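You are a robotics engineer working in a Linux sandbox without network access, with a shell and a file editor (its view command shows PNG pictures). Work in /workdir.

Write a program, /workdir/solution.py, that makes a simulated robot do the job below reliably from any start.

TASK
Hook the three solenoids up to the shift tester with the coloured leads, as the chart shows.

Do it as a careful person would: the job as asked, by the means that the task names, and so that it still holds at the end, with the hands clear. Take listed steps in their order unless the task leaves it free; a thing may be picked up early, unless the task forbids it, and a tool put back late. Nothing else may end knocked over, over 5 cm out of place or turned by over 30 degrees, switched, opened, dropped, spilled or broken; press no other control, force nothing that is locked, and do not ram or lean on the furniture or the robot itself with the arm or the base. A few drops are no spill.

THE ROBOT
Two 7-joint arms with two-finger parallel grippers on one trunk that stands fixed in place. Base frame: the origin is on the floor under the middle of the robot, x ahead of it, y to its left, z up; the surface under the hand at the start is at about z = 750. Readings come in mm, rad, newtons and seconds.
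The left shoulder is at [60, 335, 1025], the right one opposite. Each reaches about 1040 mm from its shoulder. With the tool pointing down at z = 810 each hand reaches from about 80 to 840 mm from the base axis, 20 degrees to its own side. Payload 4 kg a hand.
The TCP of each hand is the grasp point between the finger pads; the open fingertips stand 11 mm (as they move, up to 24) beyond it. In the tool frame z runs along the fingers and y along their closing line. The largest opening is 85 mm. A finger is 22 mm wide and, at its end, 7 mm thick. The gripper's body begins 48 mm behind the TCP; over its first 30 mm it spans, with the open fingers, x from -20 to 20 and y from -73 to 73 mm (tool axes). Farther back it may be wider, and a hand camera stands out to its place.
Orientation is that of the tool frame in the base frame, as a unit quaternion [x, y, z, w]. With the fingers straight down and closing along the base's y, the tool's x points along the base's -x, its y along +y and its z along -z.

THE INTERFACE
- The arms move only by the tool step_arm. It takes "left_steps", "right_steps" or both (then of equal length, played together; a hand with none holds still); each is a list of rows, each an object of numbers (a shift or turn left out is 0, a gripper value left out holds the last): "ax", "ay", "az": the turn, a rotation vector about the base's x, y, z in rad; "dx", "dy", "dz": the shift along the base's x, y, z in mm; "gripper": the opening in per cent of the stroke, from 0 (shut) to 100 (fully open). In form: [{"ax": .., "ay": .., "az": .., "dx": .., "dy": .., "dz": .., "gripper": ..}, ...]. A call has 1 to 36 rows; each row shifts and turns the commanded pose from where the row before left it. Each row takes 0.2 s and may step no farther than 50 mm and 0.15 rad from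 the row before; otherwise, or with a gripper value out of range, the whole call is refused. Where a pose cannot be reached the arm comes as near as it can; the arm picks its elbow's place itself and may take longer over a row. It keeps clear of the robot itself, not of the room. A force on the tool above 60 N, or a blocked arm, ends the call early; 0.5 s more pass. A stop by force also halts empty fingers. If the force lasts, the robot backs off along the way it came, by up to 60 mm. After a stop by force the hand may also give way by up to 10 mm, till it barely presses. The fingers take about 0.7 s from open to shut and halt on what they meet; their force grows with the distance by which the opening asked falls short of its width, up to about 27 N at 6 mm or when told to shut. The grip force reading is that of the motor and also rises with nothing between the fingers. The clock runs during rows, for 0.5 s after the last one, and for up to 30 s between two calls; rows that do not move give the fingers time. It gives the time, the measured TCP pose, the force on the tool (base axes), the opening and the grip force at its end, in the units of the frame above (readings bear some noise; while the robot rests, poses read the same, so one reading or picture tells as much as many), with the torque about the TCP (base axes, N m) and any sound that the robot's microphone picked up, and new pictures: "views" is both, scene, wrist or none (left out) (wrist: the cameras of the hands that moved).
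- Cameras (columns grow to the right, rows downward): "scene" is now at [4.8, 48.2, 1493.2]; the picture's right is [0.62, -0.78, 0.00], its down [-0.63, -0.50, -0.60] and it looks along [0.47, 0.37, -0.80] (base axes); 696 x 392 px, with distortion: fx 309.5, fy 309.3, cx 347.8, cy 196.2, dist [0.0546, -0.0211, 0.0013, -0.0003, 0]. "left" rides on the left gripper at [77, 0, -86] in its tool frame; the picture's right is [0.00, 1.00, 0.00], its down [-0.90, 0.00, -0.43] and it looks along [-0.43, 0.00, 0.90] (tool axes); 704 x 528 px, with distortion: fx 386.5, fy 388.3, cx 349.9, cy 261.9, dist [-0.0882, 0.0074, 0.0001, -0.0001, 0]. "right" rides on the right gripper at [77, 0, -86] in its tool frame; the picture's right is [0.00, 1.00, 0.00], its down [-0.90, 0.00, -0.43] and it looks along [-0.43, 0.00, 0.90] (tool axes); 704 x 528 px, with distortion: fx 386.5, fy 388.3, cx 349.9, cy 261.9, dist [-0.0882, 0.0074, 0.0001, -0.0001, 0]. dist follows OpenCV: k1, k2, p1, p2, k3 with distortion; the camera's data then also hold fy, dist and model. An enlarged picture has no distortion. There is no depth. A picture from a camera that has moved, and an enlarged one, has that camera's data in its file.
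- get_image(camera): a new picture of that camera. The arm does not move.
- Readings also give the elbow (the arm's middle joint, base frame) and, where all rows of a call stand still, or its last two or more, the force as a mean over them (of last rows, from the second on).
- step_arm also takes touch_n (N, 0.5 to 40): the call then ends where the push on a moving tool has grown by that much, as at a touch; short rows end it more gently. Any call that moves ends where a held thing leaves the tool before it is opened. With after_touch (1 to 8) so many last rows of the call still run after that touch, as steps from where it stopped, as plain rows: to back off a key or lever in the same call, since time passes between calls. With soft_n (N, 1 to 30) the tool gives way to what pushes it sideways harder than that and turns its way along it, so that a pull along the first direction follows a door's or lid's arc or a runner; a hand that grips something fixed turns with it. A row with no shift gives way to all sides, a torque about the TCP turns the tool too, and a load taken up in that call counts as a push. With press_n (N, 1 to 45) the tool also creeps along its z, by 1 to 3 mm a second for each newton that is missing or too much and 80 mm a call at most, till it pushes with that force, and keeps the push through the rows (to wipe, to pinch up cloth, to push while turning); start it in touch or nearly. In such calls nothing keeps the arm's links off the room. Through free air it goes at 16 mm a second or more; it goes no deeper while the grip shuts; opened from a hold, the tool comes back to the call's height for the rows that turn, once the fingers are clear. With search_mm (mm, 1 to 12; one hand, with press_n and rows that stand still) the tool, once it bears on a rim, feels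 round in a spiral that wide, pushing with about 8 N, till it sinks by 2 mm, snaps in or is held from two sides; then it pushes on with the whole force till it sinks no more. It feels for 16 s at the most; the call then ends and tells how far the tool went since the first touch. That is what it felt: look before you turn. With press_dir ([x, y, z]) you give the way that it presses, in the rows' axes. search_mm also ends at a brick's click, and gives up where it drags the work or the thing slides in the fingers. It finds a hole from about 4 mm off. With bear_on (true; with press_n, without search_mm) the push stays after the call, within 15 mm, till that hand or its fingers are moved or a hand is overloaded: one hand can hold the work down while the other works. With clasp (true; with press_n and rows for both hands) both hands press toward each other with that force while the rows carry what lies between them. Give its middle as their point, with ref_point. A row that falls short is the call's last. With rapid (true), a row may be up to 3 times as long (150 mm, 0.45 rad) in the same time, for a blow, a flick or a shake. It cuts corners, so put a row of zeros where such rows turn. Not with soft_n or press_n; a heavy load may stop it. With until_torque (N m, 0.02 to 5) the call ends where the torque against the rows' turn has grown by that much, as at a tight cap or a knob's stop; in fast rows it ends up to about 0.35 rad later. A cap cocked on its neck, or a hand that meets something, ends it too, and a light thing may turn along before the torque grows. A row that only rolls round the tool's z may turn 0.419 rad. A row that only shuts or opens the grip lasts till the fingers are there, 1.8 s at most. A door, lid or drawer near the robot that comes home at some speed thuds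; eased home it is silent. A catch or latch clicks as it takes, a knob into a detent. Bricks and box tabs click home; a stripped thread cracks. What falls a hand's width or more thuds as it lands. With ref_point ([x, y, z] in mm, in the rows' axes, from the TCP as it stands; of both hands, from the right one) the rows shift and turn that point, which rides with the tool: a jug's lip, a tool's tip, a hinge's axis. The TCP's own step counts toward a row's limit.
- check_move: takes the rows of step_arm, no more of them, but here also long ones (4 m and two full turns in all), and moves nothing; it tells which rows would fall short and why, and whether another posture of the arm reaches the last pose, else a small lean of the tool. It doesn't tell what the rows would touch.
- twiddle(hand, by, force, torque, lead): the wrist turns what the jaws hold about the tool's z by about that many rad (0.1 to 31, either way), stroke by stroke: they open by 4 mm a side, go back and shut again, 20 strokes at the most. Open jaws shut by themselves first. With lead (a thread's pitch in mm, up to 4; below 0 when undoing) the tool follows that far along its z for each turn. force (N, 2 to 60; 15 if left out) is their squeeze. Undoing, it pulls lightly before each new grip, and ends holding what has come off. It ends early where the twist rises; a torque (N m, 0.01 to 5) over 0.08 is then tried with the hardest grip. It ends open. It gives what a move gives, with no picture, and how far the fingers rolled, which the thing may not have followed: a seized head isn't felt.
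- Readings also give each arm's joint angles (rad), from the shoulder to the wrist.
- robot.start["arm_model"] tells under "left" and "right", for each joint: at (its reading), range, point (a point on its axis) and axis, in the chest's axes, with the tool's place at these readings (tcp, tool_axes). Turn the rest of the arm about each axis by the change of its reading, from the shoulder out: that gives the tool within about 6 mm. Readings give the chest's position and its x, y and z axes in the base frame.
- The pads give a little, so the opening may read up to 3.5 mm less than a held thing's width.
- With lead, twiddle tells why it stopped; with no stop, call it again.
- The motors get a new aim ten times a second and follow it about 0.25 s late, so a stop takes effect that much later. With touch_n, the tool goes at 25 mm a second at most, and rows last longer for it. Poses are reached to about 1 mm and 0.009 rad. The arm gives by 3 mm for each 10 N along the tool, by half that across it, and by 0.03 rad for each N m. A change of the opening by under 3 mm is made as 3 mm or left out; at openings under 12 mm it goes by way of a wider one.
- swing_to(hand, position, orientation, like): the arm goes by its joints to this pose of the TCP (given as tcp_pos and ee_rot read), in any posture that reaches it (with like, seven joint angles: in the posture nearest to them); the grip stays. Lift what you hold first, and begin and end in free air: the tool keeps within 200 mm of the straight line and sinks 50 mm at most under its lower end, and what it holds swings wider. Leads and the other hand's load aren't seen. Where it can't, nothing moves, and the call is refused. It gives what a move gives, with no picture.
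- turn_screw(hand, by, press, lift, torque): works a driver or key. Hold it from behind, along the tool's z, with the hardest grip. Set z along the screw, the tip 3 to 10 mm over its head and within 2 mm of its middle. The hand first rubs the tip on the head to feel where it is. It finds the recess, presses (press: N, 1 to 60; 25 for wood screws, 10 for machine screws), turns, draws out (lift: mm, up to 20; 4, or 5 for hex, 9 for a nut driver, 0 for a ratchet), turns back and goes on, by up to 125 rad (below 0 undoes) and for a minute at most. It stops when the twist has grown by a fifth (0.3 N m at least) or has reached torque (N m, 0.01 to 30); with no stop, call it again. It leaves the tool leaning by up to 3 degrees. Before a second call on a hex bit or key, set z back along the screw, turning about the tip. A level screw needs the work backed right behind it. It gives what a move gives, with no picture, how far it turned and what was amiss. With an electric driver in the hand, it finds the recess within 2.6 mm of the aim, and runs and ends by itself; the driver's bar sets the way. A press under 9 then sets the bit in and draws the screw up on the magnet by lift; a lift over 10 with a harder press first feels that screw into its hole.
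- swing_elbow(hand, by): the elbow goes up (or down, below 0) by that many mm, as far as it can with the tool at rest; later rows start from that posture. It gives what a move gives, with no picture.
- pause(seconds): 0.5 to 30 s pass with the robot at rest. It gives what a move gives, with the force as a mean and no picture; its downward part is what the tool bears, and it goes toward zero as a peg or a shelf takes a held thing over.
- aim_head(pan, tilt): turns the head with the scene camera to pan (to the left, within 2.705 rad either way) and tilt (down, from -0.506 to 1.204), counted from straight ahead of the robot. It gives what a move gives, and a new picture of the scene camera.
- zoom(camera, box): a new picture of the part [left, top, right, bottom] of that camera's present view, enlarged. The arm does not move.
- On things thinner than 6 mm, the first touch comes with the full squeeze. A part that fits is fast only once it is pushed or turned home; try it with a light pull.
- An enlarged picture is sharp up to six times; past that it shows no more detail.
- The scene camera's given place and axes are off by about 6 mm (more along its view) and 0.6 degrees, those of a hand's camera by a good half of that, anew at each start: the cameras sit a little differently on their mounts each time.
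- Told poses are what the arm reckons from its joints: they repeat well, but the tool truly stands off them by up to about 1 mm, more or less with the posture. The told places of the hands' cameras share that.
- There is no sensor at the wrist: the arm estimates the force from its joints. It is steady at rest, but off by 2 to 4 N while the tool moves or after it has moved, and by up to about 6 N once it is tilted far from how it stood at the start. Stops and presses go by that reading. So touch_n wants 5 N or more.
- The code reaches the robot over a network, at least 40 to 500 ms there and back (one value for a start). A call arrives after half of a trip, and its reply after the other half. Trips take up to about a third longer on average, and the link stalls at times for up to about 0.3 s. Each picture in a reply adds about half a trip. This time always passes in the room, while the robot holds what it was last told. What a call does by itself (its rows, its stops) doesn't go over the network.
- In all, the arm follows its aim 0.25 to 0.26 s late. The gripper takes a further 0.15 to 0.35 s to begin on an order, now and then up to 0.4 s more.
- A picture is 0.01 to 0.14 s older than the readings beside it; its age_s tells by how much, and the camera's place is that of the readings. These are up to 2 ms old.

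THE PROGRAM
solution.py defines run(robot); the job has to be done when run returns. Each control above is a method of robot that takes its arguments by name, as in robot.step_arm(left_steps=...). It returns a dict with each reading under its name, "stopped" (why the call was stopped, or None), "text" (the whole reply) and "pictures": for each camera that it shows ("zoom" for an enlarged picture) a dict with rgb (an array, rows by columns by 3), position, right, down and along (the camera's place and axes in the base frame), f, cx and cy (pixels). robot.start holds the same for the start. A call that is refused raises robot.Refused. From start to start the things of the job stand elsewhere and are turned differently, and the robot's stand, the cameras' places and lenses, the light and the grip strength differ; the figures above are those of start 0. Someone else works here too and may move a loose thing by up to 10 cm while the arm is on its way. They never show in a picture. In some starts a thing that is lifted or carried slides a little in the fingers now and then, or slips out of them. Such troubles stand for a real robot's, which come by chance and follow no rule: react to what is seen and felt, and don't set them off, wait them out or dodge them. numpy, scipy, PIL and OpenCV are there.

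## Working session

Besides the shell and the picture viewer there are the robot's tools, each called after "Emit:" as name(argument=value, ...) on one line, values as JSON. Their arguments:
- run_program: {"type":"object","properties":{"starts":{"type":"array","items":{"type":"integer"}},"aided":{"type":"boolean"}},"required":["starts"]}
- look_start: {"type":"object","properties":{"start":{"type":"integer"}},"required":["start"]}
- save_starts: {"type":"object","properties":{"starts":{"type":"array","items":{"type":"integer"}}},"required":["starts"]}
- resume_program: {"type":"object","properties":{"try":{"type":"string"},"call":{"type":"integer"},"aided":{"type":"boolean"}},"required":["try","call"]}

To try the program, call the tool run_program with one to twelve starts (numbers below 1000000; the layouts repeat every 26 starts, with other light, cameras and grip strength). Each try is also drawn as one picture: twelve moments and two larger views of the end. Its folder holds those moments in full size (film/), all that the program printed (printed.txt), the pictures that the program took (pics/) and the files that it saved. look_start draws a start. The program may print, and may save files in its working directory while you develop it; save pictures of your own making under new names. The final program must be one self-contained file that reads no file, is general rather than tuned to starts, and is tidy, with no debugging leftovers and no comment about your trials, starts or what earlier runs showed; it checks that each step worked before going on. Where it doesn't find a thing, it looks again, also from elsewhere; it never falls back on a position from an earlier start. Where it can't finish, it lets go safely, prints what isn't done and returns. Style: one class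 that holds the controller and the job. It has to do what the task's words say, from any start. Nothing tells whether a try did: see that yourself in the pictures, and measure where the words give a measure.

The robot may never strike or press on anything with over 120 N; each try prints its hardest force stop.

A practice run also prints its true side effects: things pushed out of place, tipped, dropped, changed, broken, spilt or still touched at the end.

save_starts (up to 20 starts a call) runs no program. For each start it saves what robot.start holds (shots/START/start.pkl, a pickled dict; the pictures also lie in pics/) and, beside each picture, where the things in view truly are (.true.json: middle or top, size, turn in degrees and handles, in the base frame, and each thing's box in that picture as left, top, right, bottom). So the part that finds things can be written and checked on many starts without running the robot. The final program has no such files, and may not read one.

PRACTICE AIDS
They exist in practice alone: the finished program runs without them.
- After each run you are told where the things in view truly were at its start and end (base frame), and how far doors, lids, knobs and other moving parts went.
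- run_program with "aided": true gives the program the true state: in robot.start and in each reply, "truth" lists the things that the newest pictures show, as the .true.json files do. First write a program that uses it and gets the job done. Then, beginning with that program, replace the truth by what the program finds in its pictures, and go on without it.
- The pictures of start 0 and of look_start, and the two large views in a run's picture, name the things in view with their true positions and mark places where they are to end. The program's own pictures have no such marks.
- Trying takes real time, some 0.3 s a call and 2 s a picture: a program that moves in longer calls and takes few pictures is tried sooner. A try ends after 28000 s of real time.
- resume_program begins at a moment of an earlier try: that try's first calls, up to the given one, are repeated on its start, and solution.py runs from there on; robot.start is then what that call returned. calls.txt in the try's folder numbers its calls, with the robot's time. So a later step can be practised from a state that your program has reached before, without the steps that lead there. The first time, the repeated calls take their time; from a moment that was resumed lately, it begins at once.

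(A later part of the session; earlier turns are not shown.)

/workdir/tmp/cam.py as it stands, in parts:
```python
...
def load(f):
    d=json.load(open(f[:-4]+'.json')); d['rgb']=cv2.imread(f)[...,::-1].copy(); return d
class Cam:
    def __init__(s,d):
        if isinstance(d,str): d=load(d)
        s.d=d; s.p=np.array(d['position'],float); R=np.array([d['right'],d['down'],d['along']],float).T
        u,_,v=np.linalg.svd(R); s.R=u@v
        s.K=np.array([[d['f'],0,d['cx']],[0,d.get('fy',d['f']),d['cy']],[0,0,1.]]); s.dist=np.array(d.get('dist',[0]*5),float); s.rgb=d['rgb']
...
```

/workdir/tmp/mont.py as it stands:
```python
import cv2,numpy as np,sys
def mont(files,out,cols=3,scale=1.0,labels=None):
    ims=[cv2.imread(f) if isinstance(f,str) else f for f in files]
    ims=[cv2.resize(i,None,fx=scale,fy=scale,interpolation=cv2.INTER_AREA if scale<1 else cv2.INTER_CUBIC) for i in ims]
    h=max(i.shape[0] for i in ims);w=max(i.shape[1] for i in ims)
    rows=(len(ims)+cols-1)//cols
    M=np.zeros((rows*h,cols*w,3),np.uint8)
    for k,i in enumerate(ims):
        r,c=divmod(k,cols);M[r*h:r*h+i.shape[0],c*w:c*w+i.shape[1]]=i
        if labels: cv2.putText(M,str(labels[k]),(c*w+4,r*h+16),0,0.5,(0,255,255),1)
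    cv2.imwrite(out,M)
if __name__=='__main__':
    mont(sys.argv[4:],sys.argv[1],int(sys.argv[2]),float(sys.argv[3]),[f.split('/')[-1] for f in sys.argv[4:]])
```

```bash
cd /workdir; ls runs; ls runs/010*/pics
```

```text
002_start1
004_start0
005_start0
006_start0
007_start0
008_start0
009_start0
010_start0
010_start1
010_start10
010_start12
010_start17
010_start20
010_start22
010_start24
010_start3
010_start4
010_start6
010_start8
runs/010_start0/pics:
000_left.json
000_left.png
000_right.json
000_right.png
000_scene.json
000_scene.png
004_left.json
004_left.png
005_left.json
005_left.png
006_left.json
006_left.png
008_left.json
008_left.png
009_scene.json
009_scene.png
010_zoom.json
010_zoom.png

runs/010_start1/pics:
000_left.json
000_left.png
000_right.json
000_right.png
000_scene.json
000_scene.png
004_left.json
004_left.png
005_left.json
005_left.png
006_left.json
006_left.png
008_left.json
008_left.png
009_scene.json
009_scene.png
010_zoom.json
010_zoom.png

runs/010_start10/pics:
000_left.json
000_left.png
000_right.json
000_right.png
000_scene.json
000_scene.png
004_left.json
004_left.png
005_left.json
005_left.png
006_left.json
006_left.png
008_left.json
008_left.png
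009_scene.json
009_scene.png
010_zoom.json
010_zoom.png

runs/010_start12/pics:
000_left.json
000_left.png
000_right.json
000_right.png
000_scene.json
000_scene.png
004_left.json
004_left.png
005_left.json
005_left.png
006_left.json
006_left.png
008_left.json
008_left.png
009_scene.json
009_scene.png
010_zoom.json
010_zoom.png

runs/010_start17/pics:
000_left.json
000_left.png
000_right.json
000_right.png
000_scene.json
000_scene.png
004_left.json
004_left.png
005_left.json
005_left.png
006_left.json
006_left.png
008_left.json
008_left.png
009_scene.json
009_scene.png
010_zoom.json
010_zoom.png

runs/010_start20/pics:
000_left.json
000_left.png
000_right.json
000_right.png
000_scene.json
000_scene.png
004_left.json
004_left.png
005_left.json
005_left.png
006_left.json
006_left.png
008_left.json
008_left.png
009_scene.json
009_scene.png
010_zoom.json
010_zoom.png

runs/010_start22/pics:
000_left.json
000_left.png
000_right.json
000_right.png
000_scene.json
000_scene.png
004_left.json
004_left.png
005_left.json
005_left.png
006_left.json
006_left.png
008_left.json
008_left.png
009_scene.json
009_scene.png
010_zoom.json
010_zoom.png

runs/010_start24/pics:
000_left.json
000_left.png
000_right.json
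000_right.png
000_scene.json
000_scene.png
004_left.json
004_left.png
005_left.json
005_left.png
006_left.json
006_left.png
007_left.json
007_left.png
009_scene.json
009_scene.png
010_zoom.json
010_zoom.png

runs/010_start3/pics:
000_left.json
000_left.png
000_right.json
000_right.png
000_scene.json
000_scene.png
004_left.json
004_left.png
005_left.json
005_left.png
006_left.json
006_left.png
008_left.json
008_left.png
009_scene.json
009_scene.png
010_zoom.json
010_zoom.png

runs/010_start4/pics:
000_left.json
000_left.png
000_right.json
000_right.png
000_scene.json
000_scene.png
004_left.json
004_left.png
005_left.json
005_left.png
006_left.json
006_left.png
007_left.json
007_left.png
009_scene.json
009_scene.png
010_zoom.json
010_zoom.png

runs/010_start6/pics:
000_left.json
000_left.png
000_right.json
000_right.png
000_scene.json
000_scene.png
004_left.json
004_left.png
005_left.json
005_left.png
006_left.json
006_left.png
008_left.json
008_left.png
009_scene.json
009_scene.png
010_zoom.json
010_zoom.png

runs/010_start8/pics:
000_left.json
000_left.png
000_right.json
000_right.png
000_scene.json
000_scene.png
004_left.json
004_left.png
005_left.json
005_left.png
006_left.json
006_left.png
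008_left.json
008_left.png
009_scene.json
009_scene.png
010_zoom.json
010_zoom.png
```

```bash
cd /workdir; python3 - <<'E'
import sys,glob;sys.path.insert(0,'/workdir/tmp')
from cam import *
from mont import mont
ims=[]
for s in (0,3,12,22):
    fs=sorted(glob.glob(f'runs/010_start{s}/pics/*left.png'))[1:]
    ims+=[cv2.imread(f)[::-1,::-1].copy() for f in (fs[0],fs[1],fs[3])]+[cv2.imread(f'runs/010_start{s}/pics/010_zoom.png')]
mont(ims,'tmp/v.png',4,.66)
E
```

```text
(no output)
```

View /workdir/tmp/v.png

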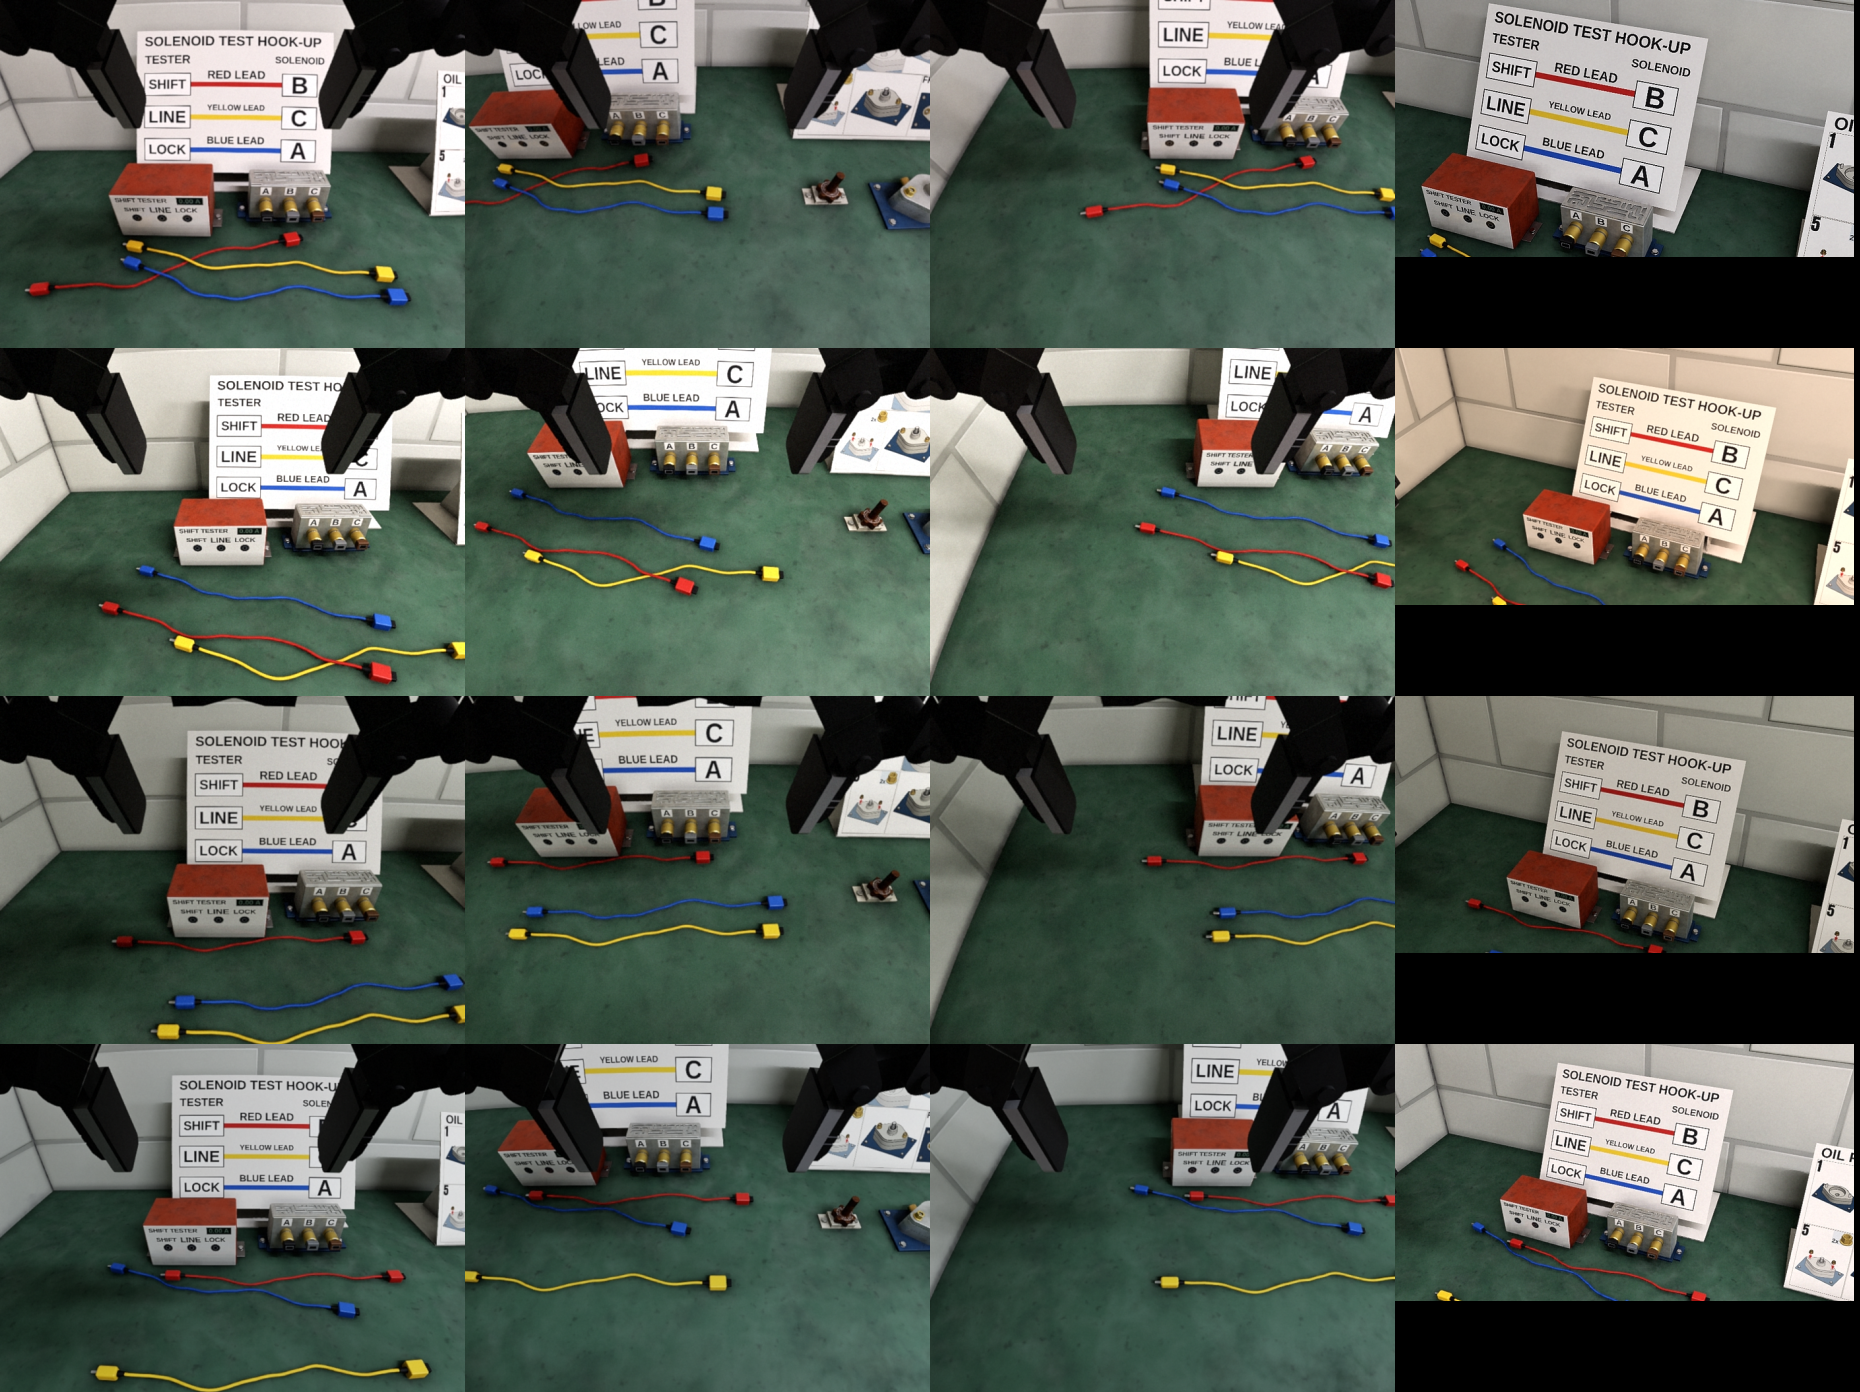

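```bash
mkdir -p /workdir/src; cd /workdir; cat > src/a_head.py <<'E'
"""Hooks three solenoids up to the shift tester with the coloured leads, as the chart shows.

The left arm does the work, led by its hand camera. Lengths are in mm, angles in rad.
A pose is a pair (position, rotation matrix) in the base frame. The x axis of a plug runs
along its nose, that of a unit (the tester, the valve body) into its sockets.
"""
import itertools

import cv2
import numpy as np
from scipy import ndimage
from scipy.optimize import least_squares
from scipy.spatial import cKDTree
from scipy.spatial.transform import Rotation

UP = np.array([0.0, 0.0, 1.0])
FINGERS_DOWN = np.diag([-1.0, 1.0, -1.0])
STROKE = 85.0
BENCH_Z = 750.0
LEAN = 0.26                  # the fingers lean toward a plug's nose by this much
SOCKET_GAP = 45.0
SOCKET_HEIGHT = 48.0

# Each lead's colour, as the channel that is strong in it and the one that is weak.
COLOURS = {"red": (0, 1), "yellow": (1, 2), "blue": (2, 1)}


# ---------------------------------------------------------------- geometry

def turn(axis, angle):
    return Rotation.from_euler(axis, angle).as_matrix()


def tool_axes(yaw, lean=LEAN):
    """The tool with its camera behind the fingers, which lean toward the heading yaw."""
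    return turn("z", yaw) @ turn("y", -lean) @ FINGERS_DOWN


def heading(vector):
    return float(np.arctan2(vector[1], vector[0]))


def unit_vector(vector):
    return vector / max(np.linalg.norm(vector), 1e-9)


def place(pose, points):
    """Points given in the frame of a pose, in the base frame."""
    return np.asarray(points, float) @ pose[1].T + pose[0]


def local(pose, points):
    """Points given in the base frame, in the frame of a pose."""
    return (np.asarray(points, float) - pose[0]) @ pose[1]


def corners(box):
    return np.array(list(itertools.product(*box)), float)


# ---------------------------------------------------------------- cameras

def make_view(picture):
    left, _, right = np.linalg.svd(np.column_stack([picture[k] for k in ("right", "down", "along")]))
    told = (np.array(picture["position"], float), left @ right)
    return {"rgb": picture["rgb"], "told": told, "pose": told,
            "f": np.array([picture["f"], picture.get("fy", picture["f"])]),
            "c": np.array([picture["cx"], picture["cy"]]),
            "dist": np.array(picture.get("dist", np.zeros(5)), float)}


def mounted(view, error):
    """The view with the error of the camera's mount (a shift and a turn) taken out."""
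    position, axes = view["told"]
    return dict(view, pose=(position + axes @ error[:3], axes @ Rotation.from_rotvec(error[3:]).as_matrix()))


def project(view, points):
    """The pixels at which points show."""
    seen = local(view["pose"], points)
    flat = np.clip(seen[..., :2] / np.maximum(seen[..., 2:], 1.0), -1.6, 1.6)
    x, y = flat[..., 0], flat[..., 1]
    k1, k2, p1, p2, k3 = view["dist"]
    r2 = x * x + y * y
    gain = 1 + r2 * (k1 + r2 * (k2 + r2 * k3))
    bent = np.stack([x * gain + 2 * p1 * x * y + p2 * (r2 + 2 * x * x),
                     y * gain + 2 * p2 * x * y + p1 * (r2 + 2 * y * y)], axis=-1)
    return bent * view["f"] + view["c"]


def sample(image, pixels):
    """The image's values at a two-dimensional array of pixels; zero outside the image."""
    return cv2.remap(image, pixels.astype(np.float32), None, cv2.INTER_LINEAR)


def plane_grid(middle, across, down, size, step):
    """Points that cover a rectangle, rows by columns."""
    u, v = (np.arange(-round(s / 2 / step), round(s / 2 / step) + 1) * step for s in size)
    return middle + u[None, :, None] * np.asarray(across) + v[:, None, None] * np.asarray(down)


def face_grid(unit, middle, size, step):
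    """A grid on a unit's front, as one who faces it sees it."""
    return plane_grid(place(unit, middle), -unit[1][:, 1], -UP, size, step)


def grey(rgb):
    return rgb.astype(np.float32).mean(axis=2)


def disc(diameter):
    size = int(diameter) // 2 * 2 + 1
    return cv2.getStructuringElement(cv2.MORPH_ELLIPSE, (size, size))


def opened(mask, diameter):
    return cv2.morphologyEx(mask.astype(np.uint8), cv2.MORPH_OPEN, disc(diameter)) > 0


def blobs(mask, smallest=1, largest=np.inf):
    """The row and column indices of each connected patch within the given areas."""
    labels, _ = ndimage.label(mask, np.ones((3, 3)))
    patches = ndimage.value_indices(labels, ignore_value=0).values()
    return [patch for patch in patches if smallest <= len(patch[0]) <= largest]


def colour_mask(rgb, colour):
    red, green, blue = np.moveaxis(cv2.GaussianBlur(rgb.astype(np.float32), (0, 0), 0.6), 2, 0)
    if colour == "red":
        return (red > 1.45 * green + 8) & (red > 1.45 * blue + 8) & (green - blue < 0.3 * (red - blue))
    if colour == "yellow":
        return (green > 1.4 * blue + 10) & (red > 0.92 * green) & (green - blue >= 0.3 * (red - blue))
    return (blue > 1.18 * green + 8) & (blue > 1.5 * red + 8)


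# ---------------------------------------------------------------- the tester and the valve body

def rows_of_three(points):
    """The poses of all rows of three among the points that are spaced like sockets, best first."""
    rows = []
    for a, b, c in itertools.permutations(points, 3):
        if a[1] > c[1] and np.linalg.norm(a - c) < 2.5 * SOCKET_GAP:
            misfit = abs(np.linalg.norm(a - c) / 2 - SOCKET_GAP) + np.linalg.norm((a + c) / 2 - b)
            if misfit < 9 and abs(heading(a - c) - np.pi / 2) < 0.8:
                rows.append((misfit, (b, turn("z", heading(a - c) - np.pi / 2))))
    return [pose for _, pose in sorted(rows, key=lambda row: row[0])]


def spot_units(view, bench):
    """Rough poses of the units that an overview shows, by the kind of plug that they take."""
    step = 1.0
    grid = plane_grid(np.array([700.0, view["pose"][0][1], bench + SOCKET_HEIGHT]),
                      [0, -1, 0], [-1, 0, 0], (900, 600), step)
    plan = sample(view["rgb"], project(view, grid))
    shade = cv2.GaussianBlur(grey(plan), (0, 0), 1.0)
    ground = cv2.morphologyEx(shade, cv2.MORPH_CLOSE, np.ones((1, 29)))
    dark = opened((shade < 0.55 * ground) & (ground > 50), 9)
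    found = {}
    for pose in rows_of_three([grid[b].mean(axis=0) for b in blobs(dark, 120, 800)]):
        lid = plane_grid(place(pose, [40, 0, 52]), pose[1][:, 1], pose[1][:, 0], (130, 40), 5)
        if colour_mask(sample(view["rgb"], project(view, lid)), "red").mean() > 0.5:
            found.setdefault("round", pose)
    brass = opened(colour_mask(plan, "yellow"), 11)
    for pose in rows_of_three([grid[b].mean(axis=0) for b in blobs(brass, 250, 2000)]):
        found.setdefault("flat", (place(pose, [-42, 0, 0]), pose[1]))
    return found


def sockets_of(unit):
    """The middles of a unit's sockets, from left to right."""
    return place(unit, [[0, SOCKET_GAP, 0], [0, 0, 0], [0, -SOCKET_GAP, 0]])


def socket_pattern(kind, step):
    """What a socket looks like from the front: a dark disc, or a light rim round a dark slot."""
    size = (23, 23) if kind == "round" else (18, 12)
    x, y, _ = np.moveaxis(np.abs(plane_grid(np.zeros(3), [1, 0, 0], [0, 1, 0], size, step)), 2, 0)
    if kind == "round":
        pattern = np.clip((np.hypot(x, y) - 8.5) / step + 0.5, 0, 1)
    else:
        beyond = np.maximum(x - 6.95, y - 3.95)
        pattern = np.exp(-(beyond / 0.4) ** 2) + 0.2 * (beyond > 0)
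    return pattern.astype(np.float32)


def peak(scores):
    """The highest value of a map, and its row and column to a fraction of a cell."""
    cell = np.array(np.unravel_index(scores[1:-1, 1:-1].argmax(), np.subtract(scores.shape, 2))) + 1
    shift = []
    for way in np.eye(2, dtype=int):
        before, top, after = (scores[tuple(cell + k * way)] for k in (-1, 0, 1))
        shift.append(np.clip((before - after) / min(2 * (before + after - 2 * top), -1e-9), -0.5, 0.5))
    return scores[tuple(cell)], cell + shift


def see_sockets(view, unit, kind):
    """The pixels of a unit's three sockets in a view, or None."""
    step, slack = 0.2, 20
    grid = face_grid(unit, [0, 0, 0], (170, 70), step)
    pattern = socket_pattern(kind, step)
    scores = cv2.matchTemplate(grey(sample(view["rgb"], project(view, grid))), pattern, cv2.TM_CCOEFF_NORMED)
    gap = round(SOCKET_GAP / step)
    near = cv2.dilate(scores, np.ones((slack + 1, slack + 1)))
    together = near[:, :-2 * gap] + scores[:, gap:-gap] + near[:, 2 * gap:]
    _, (row, column) = peak(together[slack:-slack, slack:-slack])
    points = []
    for k in range(3):
        corner = np.array([round(row), round(column) + k * gap])
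        score, cell = peak(scores[corner[0]:corner[0] + 2 * slack, corner[1]:corner[1] + 2 * slack])
        if score < 0.5:
            return None
        down, across = (corner + cell + np.array(pattern.shape) // 2) * step
        points.append(grid[0, 0] - across * unit[1][:, 1] - down * UP)
    return project(view, np.array(points))


def adjust(sightings, units):
    """The error of the camera's mount and the units' poses that best explain all sightings.

    Also gives the worst misfit, in mm at the sockets.
    """
    kinds = list(units)

    def poses(values):
        return {kind: (row[:3], turn("z", row[3])) for kind, row in zip(kinds, values[6:].reshape(-1, 4))}

    def misfits(values):
        trial = poses(values)
        return np.concatenate([
            (project(mounted(view, values[:6]), sockets_of(trial[kind])) - pixels).ravel()
            * np.linalg.norm(view["told"][0] - units[kind][0]) / view["f"][0]
            for kind, view, pixels in sightings])

    first = np.concatenate([np.zeros(6)] + [np.r_[units[k][0], heading(units[k][1][:, 0])] for k in kinds])
    spread = np.r_[[3.0] * 3, [0.005] * 3, np.tile([30, 30, 30, 0.2], len(kinds))]
    best = least_squares(lambda v: np.r_[misfits(v) / 0.25, (v - first) / spread], first,
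                         x_scale=spread, loss="soft_l1", f_scale=2.0).x
    return best[:6], poses(best), np.abs(misfits(best)).max()

E
python3 - <<'E'
import sys,glob;sys.path.insert(0,'/workdir/tmp');sys.path.insert(0,'/workdir/src')
from cam import load
from a_head import *
from mont import mont
np.set_printoptions(precision=1,suppress=True)
ims=[]
for d in sorted(glob.glob('runs/010_start*')):
    fs=sorted(glob.glob(d+'/pics/*left.png'))[1:]
    out=[]
    for f in fs:
        u=spot_units(make_view(load(f)),750)
        out.append(' '.join(f"{k[0]}{u[k][0][:2].round()}{np.degrees(heading(u[k][1][:,0])):.0f}" for k in u))
    print(d[9:],' | '.join(out))
E
```

```text
start0 r[666. 546.]-0 f[663. 316.]-2 | f[662. 317.]-2 | r[667. 545.]-0 f[659. 314.]0 | r[665. 544.]-0 f[656. 313.]0
start1 r[669. 547.]0 f[668. 314.]2 | f[663. 317.]1 | r[667. 546.]-0 f[661. 317.]-0 | r[668. 545.]-0 f[664. 314.]-1
start10 r[706. 442.]0 f[704. 213.]1 | f[704. 214.]-1 | r[705. 443.]0 | f[701. 211.]-0
start12 r[656. 445.]0 f[653. 215.]1 | f[654. 216.]-1 | r[657. 446.]0 | r[657. 447.]0 f[651. 217.]-1
start17 r[712. 445.]0 f[709. 217.]-0 | f[708. 217.]-2 | r[710. 445.]-0 | r[710. 447.]0 f[701. 221.]-1
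start20 r[713. 444.]1 f[712. 211.]2 | f[711. 216.]-1 | r[712. 444.]1 | f[710. 210.]-1
start22 r[705. 499.]-0 f[702. 269.]0 | r[709. 502.]-0 f[703. 273.]-3 | r[708. 499.]-0 f[700. 270.]-1 | r[708. 498.]-0 f[699. 270.]-1
start24 r[714. 440.]0 f[710. 209.]-1 | f[707. 210.]1 | r[713. 440.]0 | r[713. 438.]-2 f[708. 205.]-1
start3 r[715. 444.]-0 f[711. 213.]0 | f[711. 219.]-4 | r[716. 445.]0 | r[716. 489.]-3 f[710. 210.]1
start4 r[656. 452.]-0 f[651. 230.]-1 | f[648. 224.]-2 | r[651. 451.]-0 | f[644. 237.]-0
start6 r[658. 443.]-0 f[654. 215.]-2 | r[658. 441.]-0 f[655. 215.]-2 | r[657. 443.]-0 f[651. 221.]-6 | r[657. 444.]-0 f[650. 214.]-1
start8 r[703. 444.]1 f[701. 216.]-1 | f[700. 217.]-0 | r[706. 445.]1 | r[708. 443.]0 f[703. 212.]-0
```

```bash
cd /workdir; ls; ls src tmp runs; cat src/a_head.py
```

```text
pics
runs
shots
solution.py
src
start0
tmp
runs:
002_start1
004_start0
005_start0
006_start0
007_start0
008_start0
009_start0
010_start0
010_start1
010_start10
010_start12
010_start17
010_start20
010_start22
010_start24
010_start3
010_start4
010_start6
010_start8

src:
a_head.py

tmp:
cam.py
kin.py
lib0.py
m1.png
m2.png
mont.py
v.png
v.py
"""Hooks three solenoids up to the shift tester with the coloured leads, as the chart shows.

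The left arm does the work, led by its hand camera. Lengths are in mm, angles in rad.
A pose is a pair (position, rotation matrix) in the base frame. The x axis of a plug runs
along its nose, that of a unit (the tester, the valve body) into its sockets.
"""
import itertools

import cv2
import numpy as np
from scipy import ndimage
from scipy.optimize import least_squares
from scipy.spatial import cKDTree
from scipy.spatial.transform import Rotation

UP = np.array([0.0, 0.0, 1.0])
FINGERS_DOWN = np.diag([-1.0, 1.0, -1.0])
STROKE = 85.0
BENCH_Z = 750.0
LEAN = 0.26                  # the fingers lean toward a plug's nose by this much
SOCKET_GAP = 45.0
SOCKET_HEIGHT = 48.0

# Each lead's colour, as the channel that is strong in it and the one that is weak.
COLOURS = {"red": (0, 1), "yellow": (1, 2), "blue": (2, 1)}


# ---------------------------------------------------------------- geometry

def turn(axis, angle):
    return Rotation.from_euler(axis, angle).as_matrix()


def tool_axes(yaw, lean=LEAN):
    """The tool with its camera behind the fingers, which lean toward the heading yaw."""
    return turn("z", yaw) @ turn("y", -lean) @ FINGERS_DOWN


def heading(vector):
    return float(np.arctan2(vector[1], vector[0]))


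def unit_vector(vector):
    return vector / max(np.linalg.norm(vector), 1e-9)


def place(pose, points):
    """Points given in the frame of a pose, in the base frame."""
    return np.asarray(points, float) @ pose[1].T + pose[0]


def local(pose, points):
    """Points given in the base frame, in the frame of a pose."""
    return (np.asarray(points, float) - pose[0]) @ pose[1]


def corners(box):
    return np.array(list(itertools.product(*box)), float)


# ---------------------------------------------------------------- cameras

def make_view(picture):
    left, _, right = np.linalg.svd(np.column_stack([picture[k] for k in ("right", "down", "along")]))
    told = (np.array(picture["position"], float), left @ right)
    return {"rgb": picture["rgb"], "told": told, "pose": told,
            "f": np.array([picture["f"], picture.get("fy", picture["f"])]),
            "c": np.array([picture["cx"], picture["cy"]]),
            "dist": np.array(picture.get("dist", np.zeros(5)), float)}


def mounted(view, error):
    """The view with the error of the camera's mount (a shift and a turn) taken out."""
    position, axes = view["told"]
    return dict(view, pose=(position + axes @ error[:3], axes @ Rotation.from_rotvec(error[3:]).as_matrix()))


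def project(view, points):
    """The pixels at which points show."""
    seen = local(view["pose"], points)
    flat = np.clip(seen[..., :2] / np.maximum(seen[..., 2:], 1.0), -1.6, 1.6)
    x, y = flat[..., 0], flat[..., 1]
    k1, k2, p1, p2, k3 = view["dist"]
    r2 = x * x + y * y
    gain = 1 + r2 * (k1 + r2 * (k2 + r2 * k3))
    bent = np.stack([x * gain + 2 * p1 * x * y + p2 * (r2 + 2 * x * x),
                     y * gain + 2 * p2 * x * y + p1 * (r2 + 2 * y * y)], axis=-1)
    return bent * view["f"] + view["c"]


def sample(image, pixels):
    """The image's values at a two-dimensional array of pixels; zero outside the image."""
    return cv2.remap(image, pixels.astype(np.float32), None, cv2.INTER_LINEAR)


def plane_grid(middle, across, down, size, step):
    """Points that cover a rectangle, rows by columns."""
    u, v = (np.arange(-round(s / 2 / step), round(s / 2 / step) + 1) * step for s in size)
    return middle + u[None, :, None] * np.asarray(across) + v[:, None, None] * np.asarray(down)


def face_grid(unit, middle, size, step):
    """A grid on a unit's front, as one who faces it sees it."""
    return plane_grid(place(unit, middle), -unit[1][:, 1], -UP, size, step)


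def grey(rgb):
    return rgb.astype(np.float32).mean(axis=2)


def disc(diameter):
    size = int(diameter) // 2 * 2 + 1
    return cv2.getStructuringElement(cv2.MORPH_ELLIPSE, (size, size))


def opened(mask, diameter):
    return cv2.morphologyEx(mask.astype(np.uint8), cv2.MORPH_OPEN, disc(diameter)) > 0


def blobs(mask, smallest=1, largest=np.inf):
    """The row and column indices of each connected patch within the given areas."""
    labels, _ = ndimage.label(mask, np.ones((3, 3)))
    patches = ndimage.value_indices(labels, ignore_value=0).values()
    return [patch for patch in patches if smallest <= len(patch[0]) <= largest]


def colour_mask(rgb, colour):
    red, green, blue = np.moveaxis(cv2.GaussianBlur(rgb.astype(np.float32), (0, 0), 0.6), 2, 0)
    if colour == "red":
        return (red > 1.45 * green + 8) & (red > 1.45 * blue + 8) & (green - blue < 0.3 * (red - blue))
    if colour == "yellow":
        return (green > 1.4 * blue + 10) & (red > 0.92 * green) & (green - blue >= 0.3 * (red - blue))
    return (blue > 1.18 * green + 8) & (blue > 1.5 * red + 8)


# ---------------------------------------------------------------- the tester and the valve body

def rows_of_three(points):
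    """The poses of all rows of three among the points that are spaced like sockets, best first."""
    rows = []
    for a, b, c in itertools.permutations(points, 3):
        if a[1] > c[1] and np.linalg.norm(a - c) < 2.5 * SOCKET_GAP:
            misfit = abs(np.linalg.norm(a - c) / 2 - SOCKET_GAP) + np.linalg.norm((a + c) / 2 - b)
            if misfit < 9 and abs(heading(a - c) - np.pi / 2) < 0.8:
                rows.append((misfit, (b, turn("z", heading(a - c) - np.pi / 2))))
    return [pose for _, pose in sorted(rows, key=lambda row: row[0])]


def spot_units(view, bench):
    """Rough poses of the units that an overview shows, by the kind of plug that they take."""
    step = 1.0
    grid = plane_grid(np.array([700.0, view["pose"][0][1], bench + SOCKET_HEIGHT]),
                      [0, -1, 0], [-1, 0, 0], (900, 600), step)
    plan = sample(view["rgb"], project(view, grid))
    shade = cv2.GaussianBlur(grey(plan), (0, 0), 1.0)
    ground = cv2.morphologyEx(shade, cv2.MORPH_CLOSE, np.ones((1, 29)))
    dark = opened((shade < 0.55 * ground) & (ground > 50), 9)
    found = {}
    for pose in rows_of_three([grid[b].mean(axis=0) for b in blobs(dark, 120, 800)]):
        lid = plane_grid(place(pose, [40, 0, 52]), pose[1][:, 1], pose[1][:, 0], (130, 40), 5)
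        if colour_mask(sample(view["rgb"], project(view, lid)), "red").mean() > 0.5:
            found.setdefault("round", pose)
    brass = opened(colour_mask(plan, "yellow"), 11)
    for pose in rows_of_three([grid[b].mean(axis=0) for b in blobs(brass, 250, 2000)]):
        found.setdefault("flat", (place(pose, [-42, 0, 0]), pose[1]))
    return found


def sockets_of(unit):
    """The middles of a unit's sockets, from left to right."""
    return place(unit, [[0, SOCKET_GAP, 0], [0, 0, 0], [0, -SOCKET_GAP, 0]])


def socket_pattern(kind, step):
    """What a socket looks like from the front: a dark disc, or a light rim round a dark slot."""
    size = (23, 23) if kind == "round" else (18, 12)
    x, y, _ = np.moveaxis(np.abs(plane_grid(np.zeros(3), [1, 0, 0], [0, 1, 0], size, step)), 2, 0)
    if kind == "round":
        pattern = np.clip((np.hypot(x, y) - 8.5) / step + 0.5, 0, 1)
    else:
        beyond = np.maximum(x - 6.95, y - 3.95)
        pattern = np.exp(-(beyond / 0.4) ** 2) + 0.2 * (beyond > 0)
    return pattern.astype(np.float32)


def peak(scores):
    """The highest value of a map, and its row and column to a fraction of a cell."""
    cell = np.array(np.unravel_index(scores[1:-1, 1:-1].argmax(), np.subtract(scores.shape, 2))) + 1
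    shift = []
    for way in np.eye(2, dtype=int):
        before, top, after = (scores[tuple(cell + k * way)] for k in (-1, 0, 1))
        shift.append(np.clip((before - after) / min(2 * (before + after - 2 * top), -1e-9), -0.5, 0.5))
    return scores[tuple(cell)], cell + shift


def see_sockets(view, unit, kind):
    """The pixels of a unit's three sockets in a view, or None."""
    step, slack = 0.2, 20
    grid = face_grid(unit, [0, 0, 0], (170, 70), step)
    pattern = socket_pattern(kind, step)
    scores = cv2.matchTemplate(grey(sample(view["rgb"], project(view, grid))), pattern, cv2.TM_CCOEFF_NORMED)
    gap = round(SOCKET_GAP / step)
    near = cv2.dilate(scores, np.ones((slack + 1, slack + 1)))
    together = near[:, :-2 * gap] + scores[:, gap:-gap] + near[:, 2 * gap:]
    _, (row, column) = peak(together[slack:-slack, slack:-slack])
    points = []
    for k in range(3):
        corner = np.array([round(row), round(column) + k * gap])
        score, cell = peak(scores[corner[0]:corner[0] + 2 * slack, corner[1]:corner[1] + 2 * slack])
        if score < 0.5:
            return None
        down, across = (corner + cell + np.array(pattern.shape) // 2) * step
        points.append(grid[0, 0] - across * unit[1][:, 1] - down * UP)
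    return project(view, np.array(points))


def adjust(sightings, units):
    """The error of the camera's mount and the units' poses that best explain all sightings.

    Also gives the worst misfit, in mm at the sockets.
    """
    kinds = list(units)

    def poses(values):
        return {kind: (row[:3], turn("z", row[3])) for kind, row in zip(kinds, values[6:].reshape(-1, 4))}

    def misfits(values):
        trial = poses(values)
        return np.concatenate([
            (project(mounted(view, values[:6]), sockets_of(trial[kind])) - pixels).ravel()
            * np.linalg.norm(view["told"][0] - units[kind][0]) / view["f"][0]
            for kind, view, pixels in sightings])

    first = np.concatenate([np.zeros(6)] + [np.r_[units[k][0], heading(units[k][1][:, 0])] for k in kinds])
    spread = np.r_[[3.0] * 3, [0.005] * 3, np.tile([30, 30, 30, 0.2], len(kinds))]
    best = least_squares(lambda v: np.r_[misfits(v) / 0.25, (v - first) / spread], first,
                         x_scale=spread, loss="soft_l1", f_scale=2.0).x
    return best[:6], poses(best), np.abs(misfits(best)).max()
```

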